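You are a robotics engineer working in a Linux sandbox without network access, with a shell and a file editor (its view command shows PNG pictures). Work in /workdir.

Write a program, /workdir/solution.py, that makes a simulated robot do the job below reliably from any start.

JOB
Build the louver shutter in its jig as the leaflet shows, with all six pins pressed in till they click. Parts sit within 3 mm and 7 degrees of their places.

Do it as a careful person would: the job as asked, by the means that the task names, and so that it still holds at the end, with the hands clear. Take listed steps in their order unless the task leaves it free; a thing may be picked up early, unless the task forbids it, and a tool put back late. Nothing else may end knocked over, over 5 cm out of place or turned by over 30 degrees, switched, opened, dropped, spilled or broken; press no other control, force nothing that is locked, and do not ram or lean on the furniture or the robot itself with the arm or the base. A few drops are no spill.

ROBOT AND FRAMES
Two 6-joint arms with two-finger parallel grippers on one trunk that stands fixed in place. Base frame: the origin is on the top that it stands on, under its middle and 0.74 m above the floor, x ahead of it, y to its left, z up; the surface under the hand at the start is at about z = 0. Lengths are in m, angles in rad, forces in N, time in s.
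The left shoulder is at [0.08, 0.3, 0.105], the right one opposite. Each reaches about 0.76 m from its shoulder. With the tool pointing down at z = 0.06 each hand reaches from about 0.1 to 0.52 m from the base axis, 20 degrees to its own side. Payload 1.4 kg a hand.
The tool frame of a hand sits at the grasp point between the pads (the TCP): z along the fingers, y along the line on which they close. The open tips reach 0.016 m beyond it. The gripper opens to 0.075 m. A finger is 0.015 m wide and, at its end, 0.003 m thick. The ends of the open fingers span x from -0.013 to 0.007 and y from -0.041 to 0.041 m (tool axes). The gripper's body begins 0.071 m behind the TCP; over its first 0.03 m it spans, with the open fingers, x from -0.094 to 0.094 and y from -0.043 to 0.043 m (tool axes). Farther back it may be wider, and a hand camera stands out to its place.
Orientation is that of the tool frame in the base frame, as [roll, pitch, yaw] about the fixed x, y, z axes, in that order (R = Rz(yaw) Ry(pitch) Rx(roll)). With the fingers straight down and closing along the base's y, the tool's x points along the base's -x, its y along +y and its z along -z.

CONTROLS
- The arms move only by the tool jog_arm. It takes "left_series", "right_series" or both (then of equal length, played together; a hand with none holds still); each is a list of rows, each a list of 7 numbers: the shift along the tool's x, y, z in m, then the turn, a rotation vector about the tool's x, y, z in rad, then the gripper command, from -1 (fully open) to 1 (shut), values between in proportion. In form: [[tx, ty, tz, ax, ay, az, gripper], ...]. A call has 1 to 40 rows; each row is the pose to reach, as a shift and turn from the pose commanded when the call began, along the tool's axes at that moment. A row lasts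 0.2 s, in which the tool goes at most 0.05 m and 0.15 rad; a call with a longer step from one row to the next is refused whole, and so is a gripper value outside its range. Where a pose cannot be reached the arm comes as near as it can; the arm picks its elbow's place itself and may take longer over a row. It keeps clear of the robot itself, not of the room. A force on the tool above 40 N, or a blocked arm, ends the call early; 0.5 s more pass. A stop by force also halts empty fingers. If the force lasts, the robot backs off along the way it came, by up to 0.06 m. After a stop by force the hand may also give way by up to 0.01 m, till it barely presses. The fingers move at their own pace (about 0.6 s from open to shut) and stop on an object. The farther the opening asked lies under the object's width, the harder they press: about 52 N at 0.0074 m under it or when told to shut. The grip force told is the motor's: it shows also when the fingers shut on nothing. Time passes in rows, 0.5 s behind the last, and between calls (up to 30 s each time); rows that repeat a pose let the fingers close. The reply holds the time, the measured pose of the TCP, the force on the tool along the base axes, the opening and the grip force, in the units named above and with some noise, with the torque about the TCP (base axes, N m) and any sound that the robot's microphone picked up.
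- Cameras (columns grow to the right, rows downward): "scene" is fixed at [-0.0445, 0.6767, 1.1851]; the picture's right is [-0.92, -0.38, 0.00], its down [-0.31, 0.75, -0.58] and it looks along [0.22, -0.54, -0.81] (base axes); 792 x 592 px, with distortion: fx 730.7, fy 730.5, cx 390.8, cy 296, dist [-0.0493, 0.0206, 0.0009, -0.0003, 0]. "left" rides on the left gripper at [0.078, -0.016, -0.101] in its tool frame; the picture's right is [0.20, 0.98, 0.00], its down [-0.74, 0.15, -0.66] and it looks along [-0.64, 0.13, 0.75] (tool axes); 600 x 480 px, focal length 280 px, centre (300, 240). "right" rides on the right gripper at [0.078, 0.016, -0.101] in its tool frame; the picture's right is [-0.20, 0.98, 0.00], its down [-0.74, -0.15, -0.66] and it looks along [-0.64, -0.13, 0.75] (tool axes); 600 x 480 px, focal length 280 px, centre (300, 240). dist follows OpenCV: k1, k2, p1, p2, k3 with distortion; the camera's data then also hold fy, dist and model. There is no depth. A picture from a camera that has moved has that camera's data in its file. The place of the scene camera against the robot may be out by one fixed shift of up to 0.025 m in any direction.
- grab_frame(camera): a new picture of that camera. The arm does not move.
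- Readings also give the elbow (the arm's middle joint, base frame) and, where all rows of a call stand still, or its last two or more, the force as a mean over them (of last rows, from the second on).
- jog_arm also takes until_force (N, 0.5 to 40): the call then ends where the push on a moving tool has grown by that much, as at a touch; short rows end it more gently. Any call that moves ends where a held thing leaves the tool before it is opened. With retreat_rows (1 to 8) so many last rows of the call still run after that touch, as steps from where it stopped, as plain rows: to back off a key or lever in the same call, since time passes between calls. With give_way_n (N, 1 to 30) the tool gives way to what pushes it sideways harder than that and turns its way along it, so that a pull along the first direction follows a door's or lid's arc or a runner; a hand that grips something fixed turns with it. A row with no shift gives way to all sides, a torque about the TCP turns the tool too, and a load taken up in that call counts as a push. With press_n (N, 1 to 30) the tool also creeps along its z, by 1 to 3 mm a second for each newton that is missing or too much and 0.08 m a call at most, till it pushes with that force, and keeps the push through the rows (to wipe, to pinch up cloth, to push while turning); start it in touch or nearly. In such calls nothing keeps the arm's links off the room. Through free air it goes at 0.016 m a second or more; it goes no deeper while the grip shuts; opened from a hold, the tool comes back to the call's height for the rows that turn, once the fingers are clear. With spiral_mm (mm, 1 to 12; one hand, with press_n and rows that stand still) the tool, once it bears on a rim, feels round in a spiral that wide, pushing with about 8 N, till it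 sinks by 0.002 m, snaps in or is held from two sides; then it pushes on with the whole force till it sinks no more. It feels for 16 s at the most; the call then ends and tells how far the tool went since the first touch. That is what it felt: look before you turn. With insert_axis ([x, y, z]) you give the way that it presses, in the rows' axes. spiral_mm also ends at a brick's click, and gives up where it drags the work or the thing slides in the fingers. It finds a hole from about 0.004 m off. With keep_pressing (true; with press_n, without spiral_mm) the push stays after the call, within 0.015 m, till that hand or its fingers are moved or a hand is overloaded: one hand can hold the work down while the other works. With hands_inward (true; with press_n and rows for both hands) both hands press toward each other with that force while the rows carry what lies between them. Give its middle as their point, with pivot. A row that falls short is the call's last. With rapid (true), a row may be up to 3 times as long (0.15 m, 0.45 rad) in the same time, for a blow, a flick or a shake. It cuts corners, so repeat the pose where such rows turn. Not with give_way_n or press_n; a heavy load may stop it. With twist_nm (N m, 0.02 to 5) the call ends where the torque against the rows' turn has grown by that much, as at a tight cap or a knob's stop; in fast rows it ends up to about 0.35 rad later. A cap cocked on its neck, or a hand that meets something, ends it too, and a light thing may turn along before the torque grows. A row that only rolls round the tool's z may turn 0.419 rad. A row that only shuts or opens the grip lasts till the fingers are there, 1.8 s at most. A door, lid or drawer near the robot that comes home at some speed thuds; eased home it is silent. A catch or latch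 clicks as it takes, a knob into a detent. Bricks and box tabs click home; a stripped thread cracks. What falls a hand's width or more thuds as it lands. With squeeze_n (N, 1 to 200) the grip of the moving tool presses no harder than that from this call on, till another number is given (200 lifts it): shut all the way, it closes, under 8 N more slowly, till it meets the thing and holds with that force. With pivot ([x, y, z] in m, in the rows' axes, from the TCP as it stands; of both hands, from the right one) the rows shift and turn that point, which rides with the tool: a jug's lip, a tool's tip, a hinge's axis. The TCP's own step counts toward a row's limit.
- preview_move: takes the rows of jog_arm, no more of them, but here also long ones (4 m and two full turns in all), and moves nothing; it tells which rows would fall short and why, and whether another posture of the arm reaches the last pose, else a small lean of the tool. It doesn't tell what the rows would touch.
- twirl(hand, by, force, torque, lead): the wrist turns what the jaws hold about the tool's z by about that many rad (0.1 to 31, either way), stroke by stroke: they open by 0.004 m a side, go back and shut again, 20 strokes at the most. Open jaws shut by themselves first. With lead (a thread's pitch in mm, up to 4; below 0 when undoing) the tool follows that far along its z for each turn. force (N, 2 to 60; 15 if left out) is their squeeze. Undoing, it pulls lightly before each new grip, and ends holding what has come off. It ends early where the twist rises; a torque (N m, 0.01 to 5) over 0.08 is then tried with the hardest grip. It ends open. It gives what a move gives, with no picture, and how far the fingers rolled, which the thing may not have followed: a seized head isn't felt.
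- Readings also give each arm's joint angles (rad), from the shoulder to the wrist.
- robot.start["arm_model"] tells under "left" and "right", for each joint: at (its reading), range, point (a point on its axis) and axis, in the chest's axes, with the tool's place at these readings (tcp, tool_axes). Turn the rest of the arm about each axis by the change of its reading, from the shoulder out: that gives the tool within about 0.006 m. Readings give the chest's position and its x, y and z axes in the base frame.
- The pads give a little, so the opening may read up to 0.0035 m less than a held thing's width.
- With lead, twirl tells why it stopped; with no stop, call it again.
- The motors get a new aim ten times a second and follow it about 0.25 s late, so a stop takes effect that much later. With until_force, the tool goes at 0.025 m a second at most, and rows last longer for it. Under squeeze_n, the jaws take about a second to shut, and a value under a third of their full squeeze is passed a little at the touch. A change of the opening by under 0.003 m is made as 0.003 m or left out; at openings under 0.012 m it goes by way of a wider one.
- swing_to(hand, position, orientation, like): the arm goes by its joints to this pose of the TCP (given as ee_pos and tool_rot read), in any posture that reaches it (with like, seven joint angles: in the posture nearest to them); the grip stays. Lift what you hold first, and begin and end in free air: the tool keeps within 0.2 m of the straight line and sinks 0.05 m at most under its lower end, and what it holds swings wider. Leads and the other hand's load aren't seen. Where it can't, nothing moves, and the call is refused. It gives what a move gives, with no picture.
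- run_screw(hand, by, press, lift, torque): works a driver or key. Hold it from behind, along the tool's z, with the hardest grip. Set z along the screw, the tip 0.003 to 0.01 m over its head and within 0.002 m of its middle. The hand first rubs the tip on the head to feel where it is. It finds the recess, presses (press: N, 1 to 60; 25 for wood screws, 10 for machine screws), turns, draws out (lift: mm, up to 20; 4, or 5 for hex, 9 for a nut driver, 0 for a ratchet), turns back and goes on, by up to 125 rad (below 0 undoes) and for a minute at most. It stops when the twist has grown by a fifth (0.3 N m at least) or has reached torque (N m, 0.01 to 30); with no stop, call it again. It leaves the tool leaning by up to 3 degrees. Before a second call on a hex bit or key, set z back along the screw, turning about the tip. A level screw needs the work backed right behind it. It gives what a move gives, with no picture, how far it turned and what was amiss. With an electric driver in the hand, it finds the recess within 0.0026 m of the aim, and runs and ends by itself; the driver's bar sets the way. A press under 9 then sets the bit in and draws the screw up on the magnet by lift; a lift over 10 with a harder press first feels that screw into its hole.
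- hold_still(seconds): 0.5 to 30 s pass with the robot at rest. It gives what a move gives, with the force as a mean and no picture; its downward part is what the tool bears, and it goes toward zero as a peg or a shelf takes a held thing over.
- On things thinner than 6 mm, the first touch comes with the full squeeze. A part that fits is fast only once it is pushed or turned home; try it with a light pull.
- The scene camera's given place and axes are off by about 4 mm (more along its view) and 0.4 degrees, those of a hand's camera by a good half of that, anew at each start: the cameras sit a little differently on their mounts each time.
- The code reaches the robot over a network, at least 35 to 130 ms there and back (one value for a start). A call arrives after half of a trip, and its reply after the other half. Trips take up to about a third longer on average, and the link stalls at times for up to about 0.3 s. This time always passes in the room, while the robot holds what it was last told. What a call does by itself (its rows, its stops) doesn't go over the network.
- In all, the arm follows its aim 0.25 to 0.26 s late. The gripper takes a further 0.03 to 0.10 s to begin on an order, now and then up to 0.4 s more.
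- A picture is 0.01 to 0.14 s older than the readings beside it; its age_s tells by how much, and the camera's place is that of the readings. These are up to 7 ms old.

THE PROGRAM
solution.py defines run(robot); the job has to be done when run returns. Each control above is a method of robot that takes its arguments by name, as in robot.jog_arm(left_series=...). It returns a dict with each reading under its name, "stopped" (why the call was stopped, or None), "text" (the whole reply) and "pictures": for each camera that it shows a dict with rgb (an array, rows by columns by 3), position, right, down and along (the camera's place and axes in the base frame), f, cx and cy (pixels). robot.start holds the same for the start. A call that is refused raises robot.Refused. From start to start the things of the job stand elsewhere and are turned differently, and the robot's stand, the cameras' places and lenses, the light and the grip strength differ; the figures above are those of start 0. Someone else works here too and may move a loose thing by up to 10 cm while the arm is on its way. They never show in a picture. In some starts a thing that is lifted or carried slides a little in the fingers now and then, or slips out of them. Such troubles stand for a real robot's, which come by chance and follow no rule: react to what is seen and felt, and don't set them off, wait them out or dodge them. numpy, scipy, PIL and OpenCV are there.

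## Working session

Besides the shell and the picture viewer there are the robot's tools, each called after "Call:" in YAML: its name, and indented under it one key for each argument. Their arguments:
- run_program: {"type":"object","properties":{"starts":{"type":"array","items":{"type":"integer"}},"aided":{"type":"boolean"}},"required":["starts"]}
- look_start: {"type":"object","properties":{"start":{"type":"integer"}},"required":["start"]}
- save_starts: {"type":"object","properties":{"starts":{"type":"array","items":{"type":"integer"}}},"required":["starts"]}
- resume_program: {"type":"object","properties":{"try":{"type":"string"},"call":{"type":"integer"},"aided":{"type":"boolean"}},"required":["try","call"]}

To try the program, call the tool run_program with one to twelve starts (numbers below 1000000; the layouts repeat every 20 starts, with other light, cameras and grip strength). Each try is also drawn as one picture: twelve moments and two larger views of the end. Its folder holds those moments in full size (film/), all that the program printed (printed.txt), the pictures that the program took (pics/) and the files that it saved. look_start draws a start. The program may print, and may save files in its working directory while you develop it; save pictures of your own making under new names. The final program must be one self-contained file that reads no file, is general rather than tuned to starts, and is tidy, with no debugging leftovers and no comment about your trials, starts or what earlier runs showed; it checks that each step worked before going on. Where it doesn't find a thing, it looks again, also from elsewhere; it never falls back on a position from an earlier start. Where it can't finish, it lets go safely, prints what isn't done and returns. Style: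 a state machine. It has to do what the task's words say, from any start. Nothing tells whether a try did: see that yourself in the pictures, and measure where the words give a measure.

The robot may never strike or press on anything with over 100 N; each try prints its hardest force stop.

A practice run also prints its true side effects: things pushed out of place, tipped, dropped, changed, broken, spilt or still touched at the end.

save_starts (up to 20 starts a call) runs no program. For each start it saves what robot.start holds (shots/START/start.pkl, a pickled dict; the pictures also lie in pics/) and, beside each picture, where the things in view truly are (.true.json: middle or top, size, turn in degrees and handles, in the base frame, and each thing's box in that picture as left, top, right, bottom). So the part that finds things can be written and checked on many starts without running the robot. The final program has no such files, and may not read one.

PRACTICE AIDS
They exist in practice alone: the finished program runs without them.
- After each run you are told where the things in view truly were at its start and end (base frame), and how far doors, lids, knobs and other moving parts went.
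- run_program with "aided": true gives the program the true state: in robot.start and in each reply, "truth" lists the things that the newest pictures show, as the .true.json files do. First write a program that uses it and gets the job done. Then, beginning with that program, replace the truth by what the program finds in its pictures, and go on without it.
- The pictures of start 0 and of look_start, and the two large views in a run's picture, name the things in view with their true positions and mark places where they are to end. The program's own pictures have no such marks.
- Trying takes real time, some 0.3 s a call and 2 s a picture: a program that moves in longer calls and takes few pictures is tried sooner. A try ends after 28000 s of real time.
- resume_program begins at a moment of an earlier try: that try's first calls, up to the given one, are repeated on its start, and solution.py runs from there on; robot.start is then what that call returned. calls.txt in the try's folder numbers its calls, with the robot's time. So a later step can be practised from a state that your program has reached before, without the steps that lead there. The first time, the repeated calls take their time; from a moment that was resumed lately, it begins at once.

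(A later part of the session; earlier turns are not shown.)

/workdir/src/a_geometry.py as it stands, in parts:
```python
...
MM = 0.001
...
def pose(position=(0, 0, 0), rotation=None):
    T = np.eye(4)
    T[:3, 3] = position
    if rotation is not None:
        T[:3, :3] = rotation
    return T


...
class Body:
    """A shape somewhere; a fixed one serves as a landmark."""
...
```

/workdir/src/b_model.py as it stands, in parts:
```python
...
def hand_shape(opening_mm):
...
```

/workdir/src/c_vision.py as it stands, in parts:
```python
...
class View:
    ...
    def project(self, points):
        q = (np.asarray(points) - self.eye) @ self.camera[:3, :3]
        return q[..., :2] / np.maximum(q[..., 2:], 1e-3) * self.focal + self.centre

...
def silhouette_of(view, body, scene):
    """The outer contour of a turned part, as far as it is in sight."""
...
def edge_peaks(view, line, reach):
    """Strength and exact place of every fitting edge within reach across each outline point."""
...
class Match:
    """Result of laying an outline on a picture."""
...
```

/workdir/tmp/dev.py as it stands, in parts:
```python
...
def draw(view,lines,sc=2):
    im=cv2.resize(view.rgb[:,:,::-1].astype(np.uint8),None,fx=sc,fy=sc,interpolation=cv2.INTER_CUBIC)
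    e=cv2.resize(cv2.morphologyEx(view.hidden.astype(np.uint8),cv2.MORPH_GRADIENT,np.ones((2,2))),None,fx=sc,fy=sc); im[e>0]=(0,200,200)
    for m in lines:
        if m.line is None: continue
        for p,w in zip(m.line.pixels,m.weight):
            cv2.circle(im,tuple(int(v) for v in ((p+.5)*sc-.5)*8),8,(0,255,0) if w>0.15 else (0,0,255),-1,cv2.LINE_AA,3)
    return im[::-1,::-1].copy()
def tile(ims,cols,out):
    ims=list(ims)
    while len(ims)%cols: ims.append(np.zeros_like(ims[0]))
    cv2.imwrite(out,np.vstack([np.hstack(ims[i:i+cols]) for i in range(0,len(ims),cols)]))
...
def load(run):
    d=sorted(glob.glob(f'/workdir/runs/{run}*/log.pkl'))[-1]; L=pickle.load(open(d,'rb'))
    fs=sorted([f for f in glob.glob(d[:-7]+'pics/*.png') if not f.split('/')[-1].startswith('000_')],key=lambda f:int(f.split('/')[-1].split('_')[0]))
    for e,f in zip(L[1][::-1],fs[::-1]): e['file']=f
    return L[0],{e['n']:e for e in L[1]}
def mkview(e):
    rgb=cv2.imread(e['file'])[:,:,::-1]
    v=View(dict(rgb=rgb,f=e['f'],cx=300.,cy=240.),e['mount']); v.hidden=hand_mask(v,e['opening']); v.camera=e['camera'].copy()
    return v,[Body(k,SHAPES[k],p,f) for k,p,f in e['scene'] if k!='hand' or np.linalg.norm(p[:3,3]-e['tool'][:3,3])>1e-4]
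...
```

```bash
cd /workdir/tmp; export OMP_NUM_THREADS=1; cat > pz.py <<'E'
from dev import *
# pz.py run n... : zoom on the pin nearest to the tool, raw and with outline
LOG,V=load(sys.argv[1]); top=[];bot=[]
for n in sys.argv[2:]:
    e=V[int(n)]; v,S=mkview(e); v.hidden[:]=False; pins=[b for b in S if b.kind=='pin']; p=min(pins,key=lambda b:np.linalg.norm(b.pose[:3,3]-e['tool'][:3,3]))
    S.append(Body('hand',hand_shape(round(e['opening']/MM)),e['tool'])); line=silhouette_of(v,p,[b for b in S if b is not p]); st,off=edge_peaks(v,line,1)
    u=v.project(p.pose[:3,3]).astype(int); v.rgb=np.clip(255*(v.rgb/255)**0.7,0,255)
    for L,ms in ((top,[]),(bot,[Match(line=line,weight=st.max(1))])):
        im=draw(v,ms,4)[::-1,::-1]; im=np.pad(im,((160,160),(160,160),(0,0))); im=im[u[1]*4:u[1]*4+320,u[0]*4+20:u[0]*4+300][::-1,::-1].copy(); cv2.putText(im,n,(5,18),0,0.6,(0,255,255),2); L.append(im)
tile(top+bot,len(top),'a.png')
E
python pz.py 017_start6 103 113 139 144 161 187 192
```

```text
(no output)
```

View /workdir/tmp/a.png

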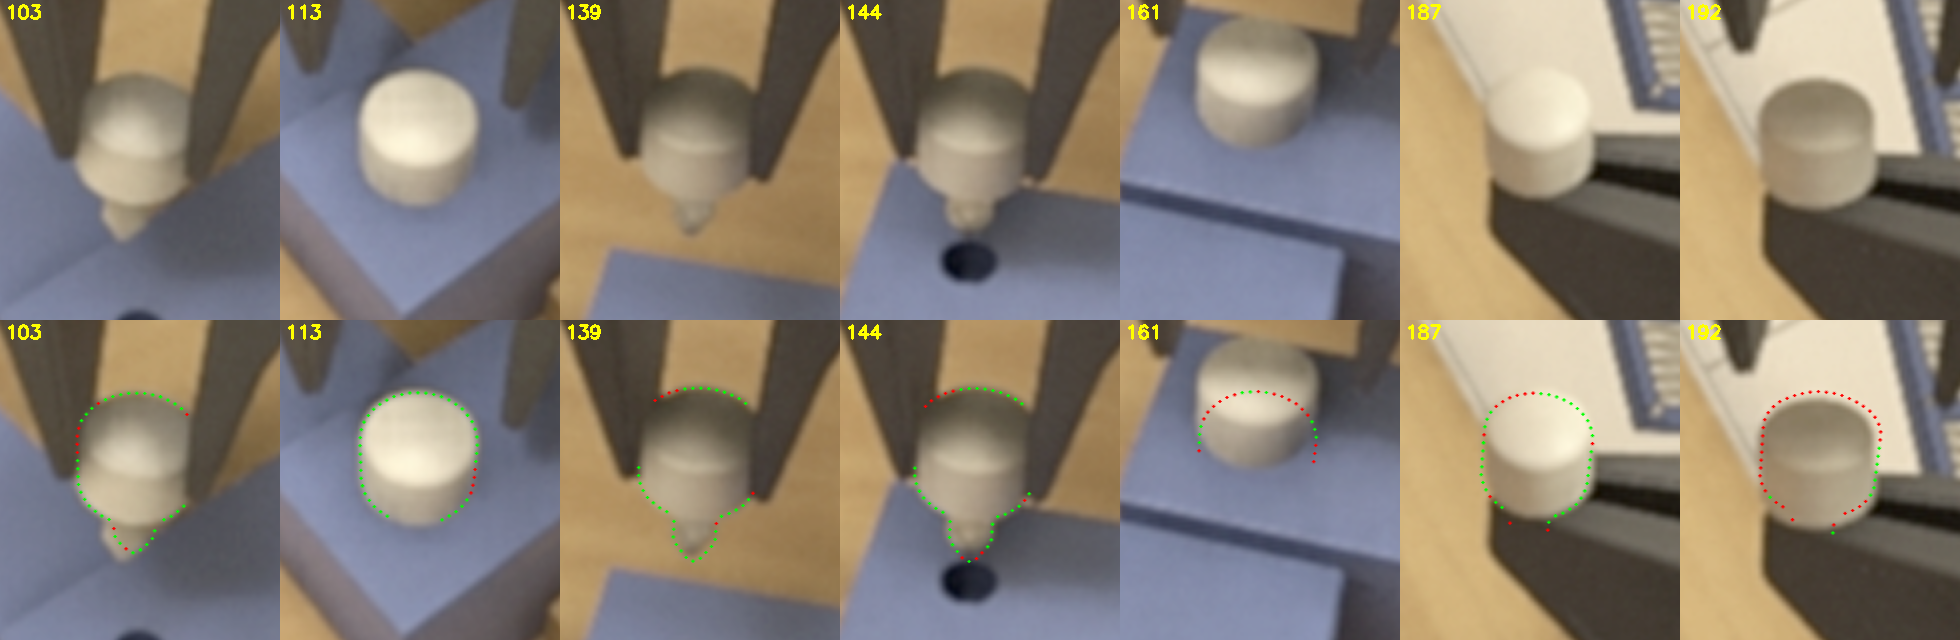

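```bash
cd /workdir && wc -l src/*.py dev/*.py && cat src/a_geometry.py src/b_model.py
```

```text
   153 src/a_geometry.py
   166 src/b_model.py
   372 src/c_vision.py
   164 src/d_chain.py
   241 src/e_arm.py
   242 src/f_plan.py
   181 src/g_skills.py
   159 src/h_machine.py
    30 dev/explore1.py
    21 dev/explore2.py
    20 dev/explore3.py
    92 dev/rec.py
     2 dev/resume.py
    27 dev/t_hand.py
     1 dev/t_pins.py
    14 dev/t_press.py
    19 dev/t_prev.py
    28 dev/t_rail.py
    29 dev/t_settle.py
    33 dev/t_slat.py
    45 dev/t_strip.py
  2039 total
from copy import copy
from functools import lru_cache
from itertools import product

import cv2
import numpy as np
from scipy.ndimage import gaussian_filter1d, maximum_filter1d
from scipy.spatial.transform import Rotation

MM = 0.001
DEG = np.pi / 180
X, Y, Z = np.eye(3)
DOWN = np.diag([-1.0, 1.0, -1.0])
SIDES = (-1, 1)


# ---------------------------------------------------------------- rigid motions

def turn(vector):
    return cv2.Rodrigues(np.asarray(vector, float))[0]


def turn_of(matrix):
    return Rotation.from_matrix(matrix).as_rotvec()


def unit(v):
    return v / np.maximum(np.linalg.norm(v, axis=-1, keepdims=True), 1e-12)


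def pose(position=(0, 0, 0), rotation=None):
    T = np.eye(4)
    T[:3, 3] = position
    if rotation is not None:
        T[:3, :3] = rotation
    return T


def poses(positions, rotations):
    T = np.tile(np.eye(4), (len(positions), 1, 1))
    T[:, :3, 3], T[:, :3, :3] = positions, rotations
    return T


def inverse(T):
    return pose(-T[:3, :3].T @ T[:3, 3], T[:3, :3].T)


def apply(T, points):
    return np.asarray(points) @ T[:3, :3].T + T[:3, 3]


def apply_each(stack, points):
    return points @ np.swapaxes(stack[..., :3, :3], -1, -2) + stack[..., None, :3, 3]


def shifted(T, vector):
    return pose(T[:3, 3] + vector, T[:3, :3])


def about(point, delta):
    """The motion that turns by delta[3:] about a point and shifts it by delta[:3]."""
    R = turn(delta[3:])
    return pose(point - R @ point + delta[:3], R)


def gap(A, B):
    """Shift and turn that take pose A to pose B."""
    return np.r_[B[:3, 3] - A[:3, 3], turn_of(B[:3, :3] @ A[:3, :3].T)]


def between(A, B, share):
    return about(A[:3, 3], share * gap(A, B)) @ A


def spread(shift, tilt, axes=None):
    """Covariance of a pose from its deviations in mm and degrees along the given axes."""
    C = np.diag(np.r_[np.broadcast_to(shift, 3) * MM, np.broadcast_to(tilt, 3) * DEG] ** 2)
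    B = np.kron(np.eye(2), np.eye(3) if axes is None else axes)
    return B @ C @ B.T


def upright(yaw=0.0, pitch=0.0):
    """Fingers down, camera behind them as seen along yaw; pitch swings the fingertips ahead."""
    return turn(yaw * Z) @ turn(-pitch * Y) @ DOWN


# ---------------------------------------------------------------- solids

WOOD, CREAM, GREY, BLUE = range(4)          # in the order of rising blueness


class Shape:
    """Boxes that hide things and points along edges that a camera can find (given in mm)."""

    def __init__(self, material, rounding=0.0):
        self.material, self.rounding = material, rounding * MM
        self.boxes = np.zeros((0, 2, 3))
        self.edges = np.zeros((0, 5, 3))    # point, direction, the two faces' normals, extras
        self.hulls = []                     # points all over each convex piece of a turned part

    def add_edge(self, start, end, face, other_face, recess=False, step=3.0):
        start, end = np.array(start, float), np.array(end, float)
        count = max(int(np.linalg.norm(end - start) / step), 1)
        rows = np.zeros((count, 5, 3))
        rows[:, 0] = (start + np.outer((np.arange(count) + 0.5) / count, end - start)) * MM
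        rows[:, 1:4] = unit(end - start), face, other_face
        rows[:, 4, 0], rows[:, 4, 1], rows[:, 4, 2] = recess, np.arange(count) - count // 2, step * MM
        self.edges = np.concatenate([self.edges, rows])
        return self

    def add_box(self, x, y, z, edges=True, top_only=False, step=3.0):
        span = np.sort(np.array([x, y, z], float), axis=1)
        corner = self.rounding / MM * np.array([0.7, -0.7])
        self.boxes = np.concatenate([self.boxes, span.T[None] * MM])
        for axis in range(3 if edges else 0):
            a, b = sorted(((axis + 1) % 3, (axis + 2) % 3))
            for i, j in ((0, 0), (0, 1), (1, 0), (1, 1)):
                if top_only and (b != 2 or j == 0):
                    continue
                ends = np.zeros((2, 3))
                ends[:, axis], ends[:, a], ends[:, b] = span[axis] + corner, span[a, i], span[b, j]
                self.add_edge(*ends, np.eye(3)[b] * (2 * j - 1), np.eye(3)[a] * (2 * i - 1),
                              step=min(step, np.ptp(ends[:, axis]) / 3.1))
        return self

    def add_hole(self, centre, radius, face=Z):
        for angle in np.arange(12) * np.pi / 6:
            out = np.cos(angle) * X + np.sin(angle) * Y
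            point, along = np.array(centre) + radius * out, np.cross(Z, out)
            self.add_edge(point - along, point + along, face, -out, recess=True)
        return self

    def add_turned(self, *profile):
        angles = np.arange(24) * np.pi / 12
        self.hulls.append(np.array([(r * np.cos(a), r * np.sin(a), z) for z, r in profile for a in angles]) * MM)
        heights, radii = np.transpose(profile)
        side = 0.9 * radii.max() * np.array(SIDES)
        return self.add_box(side, side, (heights.min(), heights.max()), edges=False)

    @property
    def points(self):
        return np.concatenate([self.edges[::3, 0]] + [hull[::3] for hull in self.hulls])


class Body:
    """A shape somewhere; a fixed one serves as a landmark."""

    def __init__(self, kind, shape, place=None, fixed=False):
        self.kind, self.shape, self.fixed = kind, shape, fixed
        self.pose = np.eye(4) if place is None else place
        self.fitted = False                 # it is in the frame and goes where that goes
        self.doubt = 0.0                    # a cost that puts it behind its like


# ---------------------------------------------------------------- the kit
# The world frame is the jig's: its origin lies on the table under the middle of the shutter,
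# x points away from the robot and y to its left.

BOARD_TOP, FRAME_TOP, BLOCK_TOP = 12.0, 40.7, 27.7                  # mm
STRIP_TOP = FRAME_TOP + 7
BLOCK_MIDDLE = (161.8, -320.0)
LIPS = [first - 24.49 * k for first in (128.54, -41.92) for k in range(5)]      # left bay, right bay
FRAME_PLAY = spread((0.7, 0.7, 0.001), (0.001, 0.001, 0.2))


def jig_shape():
    shape = Shape(WOOD).add_box((-117.5, 240.8), (-449, 449), (0, BOARD_TOP), top_only=True)
    x, y = BLOCK_MIDDLE

    def add_block(across, along, top):
        shape.add_box(across, along, (BOARD_TOP, top), top_only=True)

    add_block((x - 45, x + 45), (y - 75, y + 75), BLOCK_TOP)
    for s in SIDES:
        for k in (-1, 0, 1):
            shape.add_hole((x + 25 * s, y + 50 * k, BLOCK_TOP), 3.2)
        add_block((x - 25, x + 25), (320 + 45.1 * s, 320 + 54.9 * s), 21.5)
        add_block((126.8, 232), (115 * s, 125 * s), 23.4)
        for t in SIDES:
            add_block((47.1 * t, 62.9 * t), (230 * s, 430 * s), 24.3)
            add_block((101.4 * t, 114.9 * t), (110 * s, 160 * s), 25.4)
            add_block((55 * t, 94.7 * t), (186.3 * s, 200.9 * s), 25.4)
    return shape


def frame_shape():
    shape = Shape(BLUE)
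    inner, back, outer, bay, end, pocket = 67.9, 76.9, 100.1, 155.1, 184.9, 14.26
    low, top, end_top = BOARD_TOP, FRAME_TOP, 44.4
    for s in SIDES:
        shape.add_box((s * inner, s * outer), (-end, end), (low, top), edges=False)
        shape.add_box((-inner, inner), (s * bay, s * end), (low, end_top), edges=False)
        shape.add_edge((s * outer, -end, top), (s * outer, end, top), Z, s * X)
        shape.add_edge((s * outer, -end, low), (s * outer, end, low), -Z, s * X)
        shape.add_edge((s * inner, -bay, low), (s * inner, bay, low), -Z, -s * X)
        shape.add_edge((s * back, -pocket, top), (s * back, pocket, top), Z, -s * X, recess=True)
        for k in (-1, 0, 1):
            shape.add_hole((84 * s, 170 * k, top), 2.96)
        for t in SIDES:
            y = s * (end if t > 0 else bay)
            shape.add_edge((s * inner, t * end, top), (s * outer, t * end, top), Z, t * Y)
            shape.add_edge((s * inner, t * pocket, top), (s * back, t * pocket, top), Z, -t * Y, recess=True)
            shape.add_edge((s * outer, t * end, low), (s * outer, t * end, top), s * X, t * Y)
            shape.add_edge((-inner, y, end_top), (inner, y, end_top), Z, s * t * Y)
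            shape.add_edge((-inner, y, low), (inner, y, low), -Z, s * t * Y)
        for k, lip in enumerate(LIPS):
            shape.add_edge((s * inner, lip, top), (s * back, lip, top), Z, -Y, recess=True, step=2.5)
            shape.add_edge((s * back, lip, top), (s * back, lip - 7, top), Z, -s * X, recess=True)
            shape.add_edge((s * inner, lip + 1, top), (s * inner, lip + (10 if k % 5 else 25), top), Z, -s * X, step=2.5)
    return shape


def plank(material, length, width, height):
    return Shape(material, 1.5 if material == CREAM else 0.7).add_box((-length / 2, length / 2), (-width / 2, width / 2), (-height / 2, height / 2))


def strip_shape():
    shape = plank(BLUE, 370, 32, 7)
    for k in (-1, 0, 1):
        for face in (Z, -Z):
            shape.add_hole(170 * k * X + 3.5 * face, 3.5, face)
    return shape


def place(x, y, z, rotation=None):
    return pose(np.array([x, y, z]) * MM, rotation)


# Every long part has its length along its own x; the fingers close along its y.
SLAT, RAIL, STRIP = plank(CREAM, 152, 5, 31), plank(BLUE, 152, 28, 26), strip_shape()
LEAFLET = Shape(CREAM).add_box((0, 60), (-215, 215), (0, 300), edges=False)
WALL = Shape(WOOD).add_box((-600, 600), (-700, -600), (0, 900), edges=False)
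# A pin has its origin under its head and its z from the point to the head.
PIN = Shape(CREAM).add_turned((0, 7.5), (8, 7.5), (9.3, 6), (10.2, 3.5), (10.5, 0)).add_turned((-15.5, 1.1), (-11.8, 2.8), (0, 2.8))
LENGTHWISE = turn(90 * DEG * Z)
RAIL_SEAT = place(0, 0, 27.9)
SLAT_SEATS = [place(0, lip + 7.3, 27.4, turn(45 * DEG * X)) for lip in LIPS]
STRIP_SEATS = [place(84 * s, 0, FRAME_TOP + 3.5, LENGTHWISE) for s in SIDES]
PIN_SEATS = [place(84 * s, 170 * k, STRIP_TOP) for k in (1, -1, 0) for s in SIDES]


# ---------------------------------------------------------------- the hand (tool frame, mm)

TIP = 15.5 * MM                             # how far the fingers reach beyond the tool point
TIP_CORNERS = np.array([(-5 * MM, 0, TIP), (7 * MM, 0, TIP)])
FULL_OPENING = 75 * MM
FINGER_FRONT = 7.0
FINGER_LEVELS = np.array([                  # z, x of the back edge, thickness
    (15.5, -5, 2.8), (-2.2, -19.7, 5.8), (-12, -28.6, 7.5), (-35.6, -53, 17.3),
    (-45.6, -84, 21.5), (-50, -94, 23.3), (-71, -94, 27)])
FINGER_OUTLINE = np.array([                 # as the hand's camera sees it; y counts from the pad
    (7.11, 23.27, -50), (7.08, 7.51, -12.06), (7, 2.73, 15.04), (7, 0, 14.79),
    (-4.49, 0, 14.91), (-19.68, 0.27, -2.2), (-50.13, 2.44, -35.6)])
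HAND_BOXES = (((-94, 20), (-45, 45), (-101, -71)), ((-80, 0), (-35, 35), (-200, -101)), ((20, 98), (-30, 30), (-124, -96)))
HAND_CORNERS = np.array([corner for box in HAND_BOXES for corner in product(*box)]) * MM


def finger_slice(z, side, opening, step=None):
    """Points round a finger at one level: its corners, or a point every step mm."""
    back, thickness = (np.interp(-z, -FINGER_LEVELS[:, 0], FINGER_LEVELS[:, k]) for k in (1, 2))
    count = 2 if step is None else int((FINGER_FRONT - back) / step) + 2
    return [(x, side * (opening / MM / 2 + y), z) for x in np.linspace(back, FINGER_FRONT, count) for y in (0, thickness)]


@lru_cache(maxsize=None)
def hand_points(opening_mm):
    levels = (15.5, 12, 8, 4, 0, -5, -12, -20, -28, -35.6, -45.6, -50, -60)
    points = [p for side in SIDES for z in levels for p in finger_slice(z, side, opening_mm * MM, 4 + (15.5 - z) / 6)]
    points += [p for box in HAND_BOXES for p in product(*(np.linspace(*span, n) for span, n in zip(box, (5, 4, 2))))]
    return np.array(points) * MM


@lru_cache(maxsize=None)
def hand_shape(opening_mm):
    shape = Shape(GREY)
    levels = (15.5, 12, 8, 4, 0, -6, -13, -22, -35.6, -50, -71)
    for side, (high, low) in product(SIDES, zip(levels, levels[1:])):
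        corners = np.array(finger_slice((2 * low + high) / 3, side, opening_mm * MM))
        shape.add_box(corners[[0, -1], 0], corners[[0, -1], 1], (low, high), edges=False)
    for box in HAND_BOXES:
        shape.add_box(*box, edges=False)
    return shape


def hand_mask(view, opening):
    """The pixels that the hand covers in a view given in its tool frame."""
    mask = np.zeros(view.rgb.shape[:2], np.uint8)
    hulls = [finger_slice(a, side, opening) + finger_slice(b, side, opening)
             for side in SIDES for a, b in zip(FINGER_LEVELS[:, 0], FINGER_LEVELS[1:, 0])]
    hulls += [list(product((-94, 20), (-47, 47), (-101, -68))), list(product((-94, 12), (-60, 60), (-110, -76))),
              list(product((-94, 12), (0, 50), (-71, -62))), list(product((-94, 12), (-50, 0), (-71, -62)))]
    for hull in hulls:
        cv2.fillConvexPoly(mask, cv2.convexHull(np.rint(view.project(np.array(hull) * MM)).astype(np.int32)), 1)
    return cv2.dilate(mask, np.ones((5, 5))) > 0


def clearance(points, bodies):
    """Distance from each point to the nearest of the bodies or the table."""
    flat = points.reshape(-1, 3)
    nearest = flat[:, 2].copy()
    for body in bodies:
        local = ((flat - body.pose[:3, 3]) @ body.pose[:3, :3]).T
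        bounds = local.min(1), local.max(1)
        for low, high in body.shape.boxes:
            if np.max(np.maximum(low - bounds[1], bounds[0] - high)) < 0.04:
                outside = np.maximum(low[:, None] - local, local - high[:, None])
                distance = np.sqrt(np.sum(np.maximum(outside, 0) ** 2, 0)) + np.minimum(outside.max(0), 0)
                nearest = np.minimum(nearest, distance)
    return np.minimum(nearest, 0.04).reshape(points.shape[:-1])


def kit():
    """The work place with the frame in its jig, and the long parts where the jig has their holders."""
    return ([Body("jig", jig_shape(), fixed=True), Body("frame", frame_shape(), fixed=True),
             Body("leaflet", LEAFLET, place(238, 0, 0, turn(30 * DEG * Y))), Body("wall", WALL),
             Body("rail", RAIL, place(162, 320, 34.8, LENGTHWISE))]
            + [Body("slat", SLAT, place(0, s * (250 + 40 * k), 27.5)) for s in (1, -1) for k in range(5)]
            + [Body("strip", STRIP, place(x, 0, 27.4, LENGTHWISE)) for x in (147, 211)])
```

```bash
cd /workdir && cat src/c_vision.py
```

```text
# ---------------------------------------------------------------- pictures

class View:
    """A picture with the pose of its camera and the mask of what the own hand hides."""

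    def __init__(self, picture, camera, hidden=None):
        self.rgb = picture["rgb"].astype(np.float32)
        self.focal, self.centre = picture["f"], np.array([picture["cx"], picture["cy"]])
        self.size = np.array(self.rgb.shape[1::-1])
        self.camera, self.oriented = camera, False
        self.hidden = np.zeros(self.rgb.shape[:2], bool) if hidden is None else hidden

    @property
    def eye(self):
        return self.camera[:3, 3]

    def project(self, points):
        q = (np.asarray(points) - self.eye) @ self.camera[:3, :3]
        return q[..., :2] / np.maximum(q[..., 2:], 1e-3) * self.focal + self.centre

    def rays(self, pixels):
        q = (np.asarray(pixels) - self.centre) / self.focal
        return unit(np.concatenate([q, np.ones_like(q[..., :1])], -1) @ self.camera[:3, :3].T)

    def on_level(self, pixels, height):
        rays = self.rays(pixels)
        return self.eye + rays * (height - self.eye[2]) / np.minimum(rays[..., 2:], -1e-3)

    def shows(self, pixels, border=4):
        inside = np.all((pixels >= border) & (pixels < self.size - 1 - border), axis=-1)
        cells = np.clip(pixels + 0.5, 0, self.size - 1).astype(int)
        return inside & ~self.hidden[cells[..., 1], cells[..., 0]]

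    def sample(self, image, pixels):
        grid = np.asarray(pixels, np.float32)
        return cv2.remap(image, grid[..., 0], grid[..., 1], cv2.INTER_LINEAR, borderMode=cv2.BORDER_REPLICATE)

    def motion_of(self, points, normals, pivot):
        """Pixels that points travel along picture normals for a shift, and a turn about pivot."""
        q = (points - self.eye) @ self.camera[:3, :3]
        slope = np.c_[normals, -np.sum(normals * q[:, :2], 1) / q[:, 2]] * self.focal / q[:, 2:]
        slope = slope @ self.camera[:3, :3].T
        return np.c_[slope, np.cross(points - pivot, slope)]


def crossing(low, high, rate):
    a, b = low[:, None] * rate, high[:, None] * rate
    return np.minimum(a, b).max(0), np.maximum(a, b).min(0)


def cast(eye, rays, bodies):
    """Range and material of what each ray meets first; the table is behind everything."""
    reach = np.where(rays[:, 2] < -1e-3, -eye[2] / np.minimum(rays[:, 2], -1e-3), 9.0)
    material = np.full(len(rays), GREY)
    for body in bodies:
        origin = (eye - body.pose[:3, 3]) @ body.pose[:3, :3]
        local = rays @ body.pose[:3, :3]
        rate = (1 / np.where(np.abs(local) < 1e-9, 1e-9, local)).T
        boxes = body.shape.boxes - origin
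        enter, leave = crossing(boxes.min((0, 1)), boxes.max((0, 1)), rate)
        near = np.flatnonzero((enter < leave) & (leave > 0) & (enter < reach))
        rate = rate[:, near]
        for low, high in boxes if len(near) else ():
            enter, leave = crossing(low, high, rate)
            hit = (enter < leave) & (enter > 0) & (enter < reach[near])
            reach[near[hit]], material[near[hit]] = enter[hit], body.shape.material
    return reach, material


class Outline:
    """Edge points that a view should show: where, which way is across, and what changes there.

    bluer and brighter tell the sign of the change along the normal (0: not known)."""

    def __init__(self, view, points, directions, inward):
        self.points, self.pixels = points, view.project(points)
        along = unit(view.project(points + 1e-4 * directions) - self.pixels)
        self.normals = np.c_[-along[:, 1], along[:, 0]]
        side = np.sum((view.project(points + 1e-4 * inward) - self.pixels) * self.normals, 1)
        self.normals[side > 0] *= -1
        self.bluer, self.brighter = np.zeros(len(points)), -np.ones(len(points))
        self.source = np.arange(len(points))

    def keep(self, chosen):
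        for name, value in vars(self).items():
            setattr(self, name, value[chosen])
        return self


def outline_of(view, bodies, scene):
    """The edges of the bodies that the scene and the hand leave in sight."""
    rows = np.concatenate([np.concatenate([apply(b.pose, b.shape.edges[:, :1]), b.shape.edges[:, 1:4] @ b.pose[:3, :3].T,
                                           b.shape.edges[:, 4:]], 1) for b in bodies])
    own, rounding = np.repeat([(b.shape.material, b.shape.rounding) for b in bodies], [len(b.shape.edges) for b in bodies], 0).T
    points, directions, first, second, extras = rows.transpose(1, 0, 2)
    sight = unit(view.eye - points)
    facing = np.c_[np.sum(first * sight, 1), np.sum(second * sight, 1)]
    pixels = view.project(points)
    spacing = np.linalg.norm(view.project(points + extras[:, 2:] * directions) - pixels, axis=1)
    stride = np.ceil(np.where(extras[:, 2] < 2 * MM, 1.5, 4) / np.maximum(spacing, 0.1))
    chosen = np.flatnonzero((facing.max(1) > np.where(own == CREAM, 0.03, 0.1)) & view.shows(pixels) & (extras[:, 1] % stride == 0) & (spacing > 0.7))
    points, directions, first, second, extras, facing, own = (
        a[chosen] for a in (points, directions, first, second, extras, facing, own))
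    crease = facing.min(1) > 0
    swap = np.where(crease, second[:, 2] > first[:, 2], facing[:, 1] > facing[:, 0]) & (extras[:, 0] == 0)
    face, other = np.where(swap[:, None], second, first), np.where(swap[:, None], first, second)
    across = unit(np.cross(directions, sight[chosen]))
    bulge = np.where(crease[:, None], unit(first + second), across * np.sign(np.sum(across * (first + second), 1, keepdims=True)))
    points = points + (rounding[chosen] * (extras[:, 0] == 0))[:, None] * (bulge - first - second)
    line = Outline(view, points, directions, -other)
    line.source = chosen
    probes = np.concatenate([line.pixels + step * line.normals for step in (0, -2, 2)])
    reach, material = (a.reshape(3, -1) for a in cast(view.eye, view.rays(probes), scene))
    distance = np.linalg.norm(points - view.eye, axis=1)
    clear = (reach[0] > distance - 2.5 * MM) & ((material[1] == own) | (reach[1] > distance + 3 * MM))
    clear &= (reach[2] > distance - 10 * MM) | (material[2] == own)
    line.bluer = np.where(crease | (extras[:, 0] > 0), 0, np.sign(material[2] - own))
    lit = face[:, 2] - np.where(crease, other[:, 2], 0) > 0.3
    pale = (own == CREAM) & (material[2] == GREY)
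    line.bluer[pale] = 0
    line.brighter = np.where((line.bluer == 0) | (own == CREAM), -1.0, 0.0)
    covered = (extras[:, 0] > 0) & (material[2] == CREAM) & (own != CREAM)
    covered |= clearance(points + 2 * MM * (face - other), [body for body in scene if body.kind == "strip"]) < 0
    return line.keep(clear & ~covered & ((line.bluer != 0) | lit | (pale & ~crease)))


def silhouette_of(view, body, scene):
    """The outer contour of a turned part, as far as it is in sight."""
    hulls = [apply(body.pose, hull) for hull in body.shape.hulls]
    flat = [view.project(hull).astype(np.float32) for hull in hulls]
    orders = [cv2.convexHull(pixels, returnPoints=False)[:, 0] for pixels in flat]
    rows = []
    for k, (hull, pixels, order) in enumerate(zip(hulls, flat, orders)):
        loop, other = np.r_[order, order[0]], flat[1 - k][orders[1 - k]]
        run = np.r_[0, np.cumsum(np.linalg.norm(np.diff(pixels[loop], axis=0), axis=1))]
        stops = np.linspace(0, run[-1], int(np.clip(run[-1] / 2, 12, 60)), endpoint=False)
        here, ahead, behind = (np.transpose([np.interp(stops + step, run, c, period=run[-1]) for c in hull[loop].T]) for step in (0, 1, -1))
        outside = [cv2.pointPolygonTest(other, tuple(pixel), True) < -1 for pixel in view.project(here)]
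        rows.append(np.stack([here, unit(ahead - behind), unit(hull.mean(0) - here)], 1)[outside])
    line = Outline(view, *np.concatenate(rows).transpose(1, 0, 2))
    probes = np.concatenate([line.pixels, line.pixels + 2 * line.normals])
    reach, material = (a.reshape(2, -1) for a in cast(view.eye, view.rays(probes), scene))
    line.bluer = np.sign(material[1] - CREAM)
    return line.keep(view.shows(line.pixels) & (reach[0] > np.linalg.norm(line.points - view.eye, axis=1) - 3 * MM))


def edge_peaks(view, line, reach):
    """Strength and exact place of every fitting edge within reach across each outline point."""
    steps = np.arange(-reach - 2, reach + 3)
    across = line.pixels[:, None] + steps[:, None] * line.normals[:, None]
    along = np.c_[line.normals[:, 1], -line.normals[:, 0]][:, None]
    colour = sum(view.sample(view.rgb, across + s * along) for s in (-1.2, 0, 1.2)) / 3
    change = colour[:, 2:] - colour[:, :-2]
    size = np.linalg.norm(change, axis=2)
    tone = np.log(colour + 8)
    tone = tone[:, 2:] - tone[:, :-2]
    blue, bright = tone[..., 2] - tone[..., 0], tone.mean(2)
    fits = np.maximum(1.5 * blue * line.bluer[:, None], bright * line.brighter[:, None])
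    before, here, after = size[:, :-2], size[:, 1:-1], size[:, 2:]
    fits = np.maximum(fits[:, 1:-1] - 0.025, 0)
    strength = fits / (fits + 0.08) * (here >= before) * (here > after) * view.shows(across[:, 2:-2], 1)
    return strength, steps[2:-2] + 0.5 * (before - after) / np.minimum(before - 2 * here + after, -1e-6)


def best_guess(strength, motion, covariance, start, random):
    """The motion within the covariance that brings most outline points onto edges."""
    reach = strength.shape[1] // 2
    some = random.permutation(len(strength))[:350]
    root = np.linalg.cholesky(covariance + 1e-14 * np.eye(6))
    slopes = motion[some] @ root
    width = np.sqrt(np.mean(np.sum(slopes ** 2, 1)))
    best = np.linalg.solve(root, start)[None]
    scale = 1.3
    while True:
        blur = max(0.3 * width * scale, 0.9)
        table = maximum_filter1d(strength[some], 1 + 2 * int(blur / 2), axis=1)
        table = np.minimum(gaussian_filter1d(table, blur, axis=1) * 2.5 * blur / (1 + 2 * int(blur / 2)), 1)
        table = np.pad(table, ((0, 0), (1, 1)))
        trials = np.concatenate([best, best[random.integers(len(best), size=2500)] + scale * random.normal(size=(2500, 6))])
        cells = np.clip(np.rint(trials @ slopes.T) + reach + 1, 0, 2 * reach + 2).astype(int)
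        score = table[np.arange(len(some)), cells].mean(1) - 0.004 * np.sum(trials ** 2, 1)
        best = trials[np.argsort(-score)[:25]]
        if width * scale < 1.5:
            return root @ best[0]
        scale *= 0.55


def settle_on(strength, offsets, motion, covariance, bias, delta):
    """Robust least squares from a guess; gives the motion, its information and the points' weights."""
    prior = np.linalg.inv(covariance)
    rows = np.arange(len(strength))
    for width in (2.0, 1.5, 1.0, 0.8, 0.8):
        liking = strength * np.exp(-0.5 * ((offsets - (motion @ delta)[:, None]) / (1.5 * width)) ** 2)
        chosen = liking.argmax(1)
        found = offsets[rows, chosen]
        weight = strength[rows, chosen] / (1 + ((found - motion @ delta) / width) ** 2) ** 2
        information = motion.T @ (motion * weight[:, None])
        delta = np.linalg.solve(information + prior, motion.T @ (weight * found) - prior @ bias)
    return delta, information, weight


class Match:
    """Result of laying an outline on a picture."""

    def __init__(self, motion=None, information=None, weight=np.zeros(0), line=None):
        self.motion = np.eye(4) if motion is None else motion
        self.information = np.zeros((6, 6)) if information is None else information
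        self.weight, self.line = weight, line
        self.count = int(np.sum(weight > 0.15))
        self.share = self.count / max(len(weight), 1)


def align(view, trace, covariance, pivot):
    """The rigid motion that brings an outline onto the picture; trace(motion) draws the outline."""
    random = np.random.default_rng(0)
    total, match = np.zeros(6), Match()
    for stage in range(3):
        line = trace(about(pivot, total))
        if len(line.points) < 6:
            return Match()
        motion = view.motion_of(line.points, line.normals, pivot + total[:3])
        width = np.percentile(np.sqrt(np.sum(motion @ covariance * motion, 1)), 85)
        searching = stage == 0 or stage == 1 and width > 8
        reach = int(np.clip(3 * width / (1 + 3 * stage), 5, 70)) if searching else 4
        strength, offsets = edge_peaks(view, line, reach)
        delta = best_guess(strength, motion, covariance / (1 + 15 * stage), np.zeros(6), random) if searching else np.zeros(6)
        delta, information, weight = settle_on(strength, offsets, motion, covariance, total, delta)
        total = np.r_[total[:3] + delta[:3], turn_of(turn(delta[3:]) @ turn(total[3:]))]
        match = Match(about(pivot, total), information, weight, line)
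    return match


def moved(bodies, motion):
    return [Body(b.kind, b.shape, motion @ b.pose) for b in bodies]


def locate_camera(view, landmarks, others, carried, covariance):
    """Corrects the view's camera by the landmarks; what is carried rides with the camera."""
    start, eye = view.camera, view.eye.copy()

    def trace(motion):
        view.camera = inverse(motion) @ start
        line = outline_of(view, landmarks, landmarks + others + moved(carried, inverse(motion)))
        line.points = apply(motion, line.points)
        view.camera = start
        return line

    match = align(view, trace, covariance, eye)
    view.camera = inverse(match.motion) @ start
    return match


def locate_body(view, body, others, covariance, pivot=None):
    """Finds a body near its believed pose; the match's motion takes it to where it is."""
    def trace(motion):
        shown = moved([body], motion)
        return silhouette_of(view, shown[0], others) if body.shape.hulls else outline_of(view, shown, shown + others)

    return align(view, trace, covariance, body.pose[:3, 3] if pivot is None else pivot)


def locate_mount(picture, nominal, opening):
    """Pose of a hand's camera in the tool frame, from the outline of the open fingers."""
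    view = View(picture, nominal)
    rows = []
    for side in SIDES:
        corners = FINGER_OUTLINE * (1, side, 1) + side * opening / MM / 2 * Y
        core = np.array([0, side * (opening / MM / 2 + 3), -20])
        for a, b in zip(corners, corners[1:]):
            count = max(int(np.linalg.norm(b - a) / 2), 2)
            rows += [(p * MM, unit(b - a), unit(core - p)) for p in np.linspace(a, b, count + 2)[1:-1]]
    points, directions, inward = np.array(rows).transpose(1, 0, 2)

    def trace(motion):
        line = Outline(view, apply(motion, points), directions, inward)
        line.brighter[:] = 1
        return line

    match = align(view, trace, spread(2.5, 0.2), view.eye)
    return inverse(match.motion) @ nominal, match


def blueness(rgb):
    return np.log((rgb[..., 2] + 8) / (rgb[..., 0] + 8))


def jig_guesses(view, bodies, count=4):
    """The likeliest poses of the jig in the view's frame, by the pattern of its colours from above."""
    cell, half, level = 8 * MM, 100, 25 * MM
    grid = (np.indices((2 * half, 2 * half)).reshape(2, -1).T - half) * cell
    material = cast(30 * Z, unit(np.c_[grid, np.full(len(grid), -30.0)]), bodies)[1]
    plan = np.array([-0.8, -0.1, 0, 0.7], np.float32)[material].reshape(2 * half, -1)
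    plan = cv2.GaussianBlur(plan, None, 1.2)
    pixels = np.array(list(product(range(8, view.size[0], 14), range(8, view.size[1], 14))), float)
    ground = view.on_level(pixels, level)[:, :2]
    near = view.shows(pixels) & (np.linalg.norm(ground - view.eye[:2], axis=1) < 0.3)
    seen = blueness(view.sample(cv2.blur(view.rgb, (5, 5)), pixels[None, near])[0])
    seen, ground = unit(seen - seen.mean()), ground[near]
    origins = np.array(list(product(np.arange(0.18, 0.4, 0.01), np.arange(-0.25, 0.25, 0.01))))
    guesses = []
    for yaw in np.arange(-24, 25, 4) * DEG:
        cells = np.rint((ground - origins[:, None]) @ turn(yaw * Z)[:2, :2] / cell).astype(int) + half
        expected = plan[tuple(np.clip(cells, 0, 2 * half - 1).transpose(2, 0, 1))]
        scores = unit(expected - expected.mean(1, keepdims=True)) @ seen
        guesses += [(scores[k], pose((*origins[k], 0), turn(yaw * Z))) for k in np.argsort(-scores)[:40]]
    distinct = []
    for _, guess in sorted(guesses, key=lambda g: -g[0]):
        if all(np.linalg.norm(gap(guess, other) * (1, 1, 1, 0.2, 0.2, 0.2)) > 0.025 for other in distinct):
            distinct.append(guess)
    return distinct[:count]


def support(places, bodies):
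    """Height of the top surface at each of the places."""
    rays = unit(np.c_[places, np.full(len(places), -30.0)])
    return 30 + rays[:, 2] * cast(30 * Z, rays, bodies)[0]


def lying(head, heading):
    """A pin on its side with the middle of its head at a point and its tip toward a heading."""
    R = turn(heading * Z) @ turn(-90 * DEG * Y)
    return pose(head - 5 * MM * R[:, 2], R)


def round_spots(view, bodies, count):
    """Where on the things in view something of the size and colour of a pin's head seems to lie."""
    grid = np.indices((190, 190)).reshape(2, -1).T * 3 * MM - 0.285 + view.eye[:2]
    pixels = view.project(np.c_[grid, np.full(len(grid), 0.02)])
    grid = grid[view.shows(pixels)]
    heads = np.c_[grid, support(grid, bodies) + 7.5 * MM]
    ranges = np.linalg.norm(heads - view.eye, axis=1)
    reach, material = cast(view.eye, unit(heads - view.eye), bodies)
    heads, material = (a[(reach > ranges) & (ranges < 0.34) & (heads[:, 2] < 0.06)] for a in (heads, material))
    sight = unit(heads - view.eye)
    across = unit(np.cross(sight, Z + 0.01 * X))[:, None]
    angles = np.arange(12)[:, None] * np.pi / 6
    ring = across * np.cos(angles) + np.cross(sight[:, None], across) * np.sin(angles)
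    tone = np.log(cv2.GaussianBlur(view.rgb, None, 1.0) + 8)
    inner, outer = (view.project(heads[:, None] + radius * MM * ring) for radius in (4, 10.5))
    change = view.sample(tone, outer) - view.sample(tone, inner)
    bluer = (change[..., 2] - change[..., 0]) * np.sign(material - CREAM)[:, None]
    contrast = np.clip(bluer / 0.25, -0.5, 1) + np.clip(-change[..., 1] / 0.35, -0.5, 1)
    score = np.sort(contrast * view.shows(outer), axis=1)[:, 1:7].mean(1)
    spots = []
    for k in np.argsort(-score)[:1500]:
        if score[k] > 0.35 and len(spots) < count and all(np.linalg.norm(heads[k] - spot) > 11 * MM for spot in spots):
            spots.append(heads[k])
    return spots


def fit_pin(view, head, bodies):
    """The pose of a pin that lies near a spot, and the share of its contour that the picture bears out."""
    tried = []
    for heading in np.arange(0, 360, 20) * DEG:
        line = silhouette_of(view, Body("pin", PIN, lying(head, heading)), bodies)
        if len(line.points) > 25:
            strength = edge_peaks(view, line, 10)[0]
            strength = np.maximum(strength, 0.7 * maximum_filter1d(strength, 3, axis=1))
            cells = np.rint(SMALL_SHIFTS @ view.motion_of(line.points, line.normals, head)[:, :2].T).astype(int)
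            score = strength[np.arange(len(strength)), np.clip(cells + 10, 0, 20)].mean(1)
            tried.append((score.max(), lying(head + np.r_[SMALL_SHIFTS[score.argmax()], 0], heading)))
    best = 0.0, None
    for _, guess in sorted(tried, key=lambda t: -t[0])[:2]:
        match = locate_body(view, Body("pin", PIN, guess), bodies, spread((1, 1, 0.5), (3, 3, 8)), head)
        if match.share > best[0]:
            best = match.share, match.motion @ guess
    return best


SMALL_SHIFTS = np.array(list(product(np.arange(-3.5, 3.6, 0.5), repeat=2))) * MM
```

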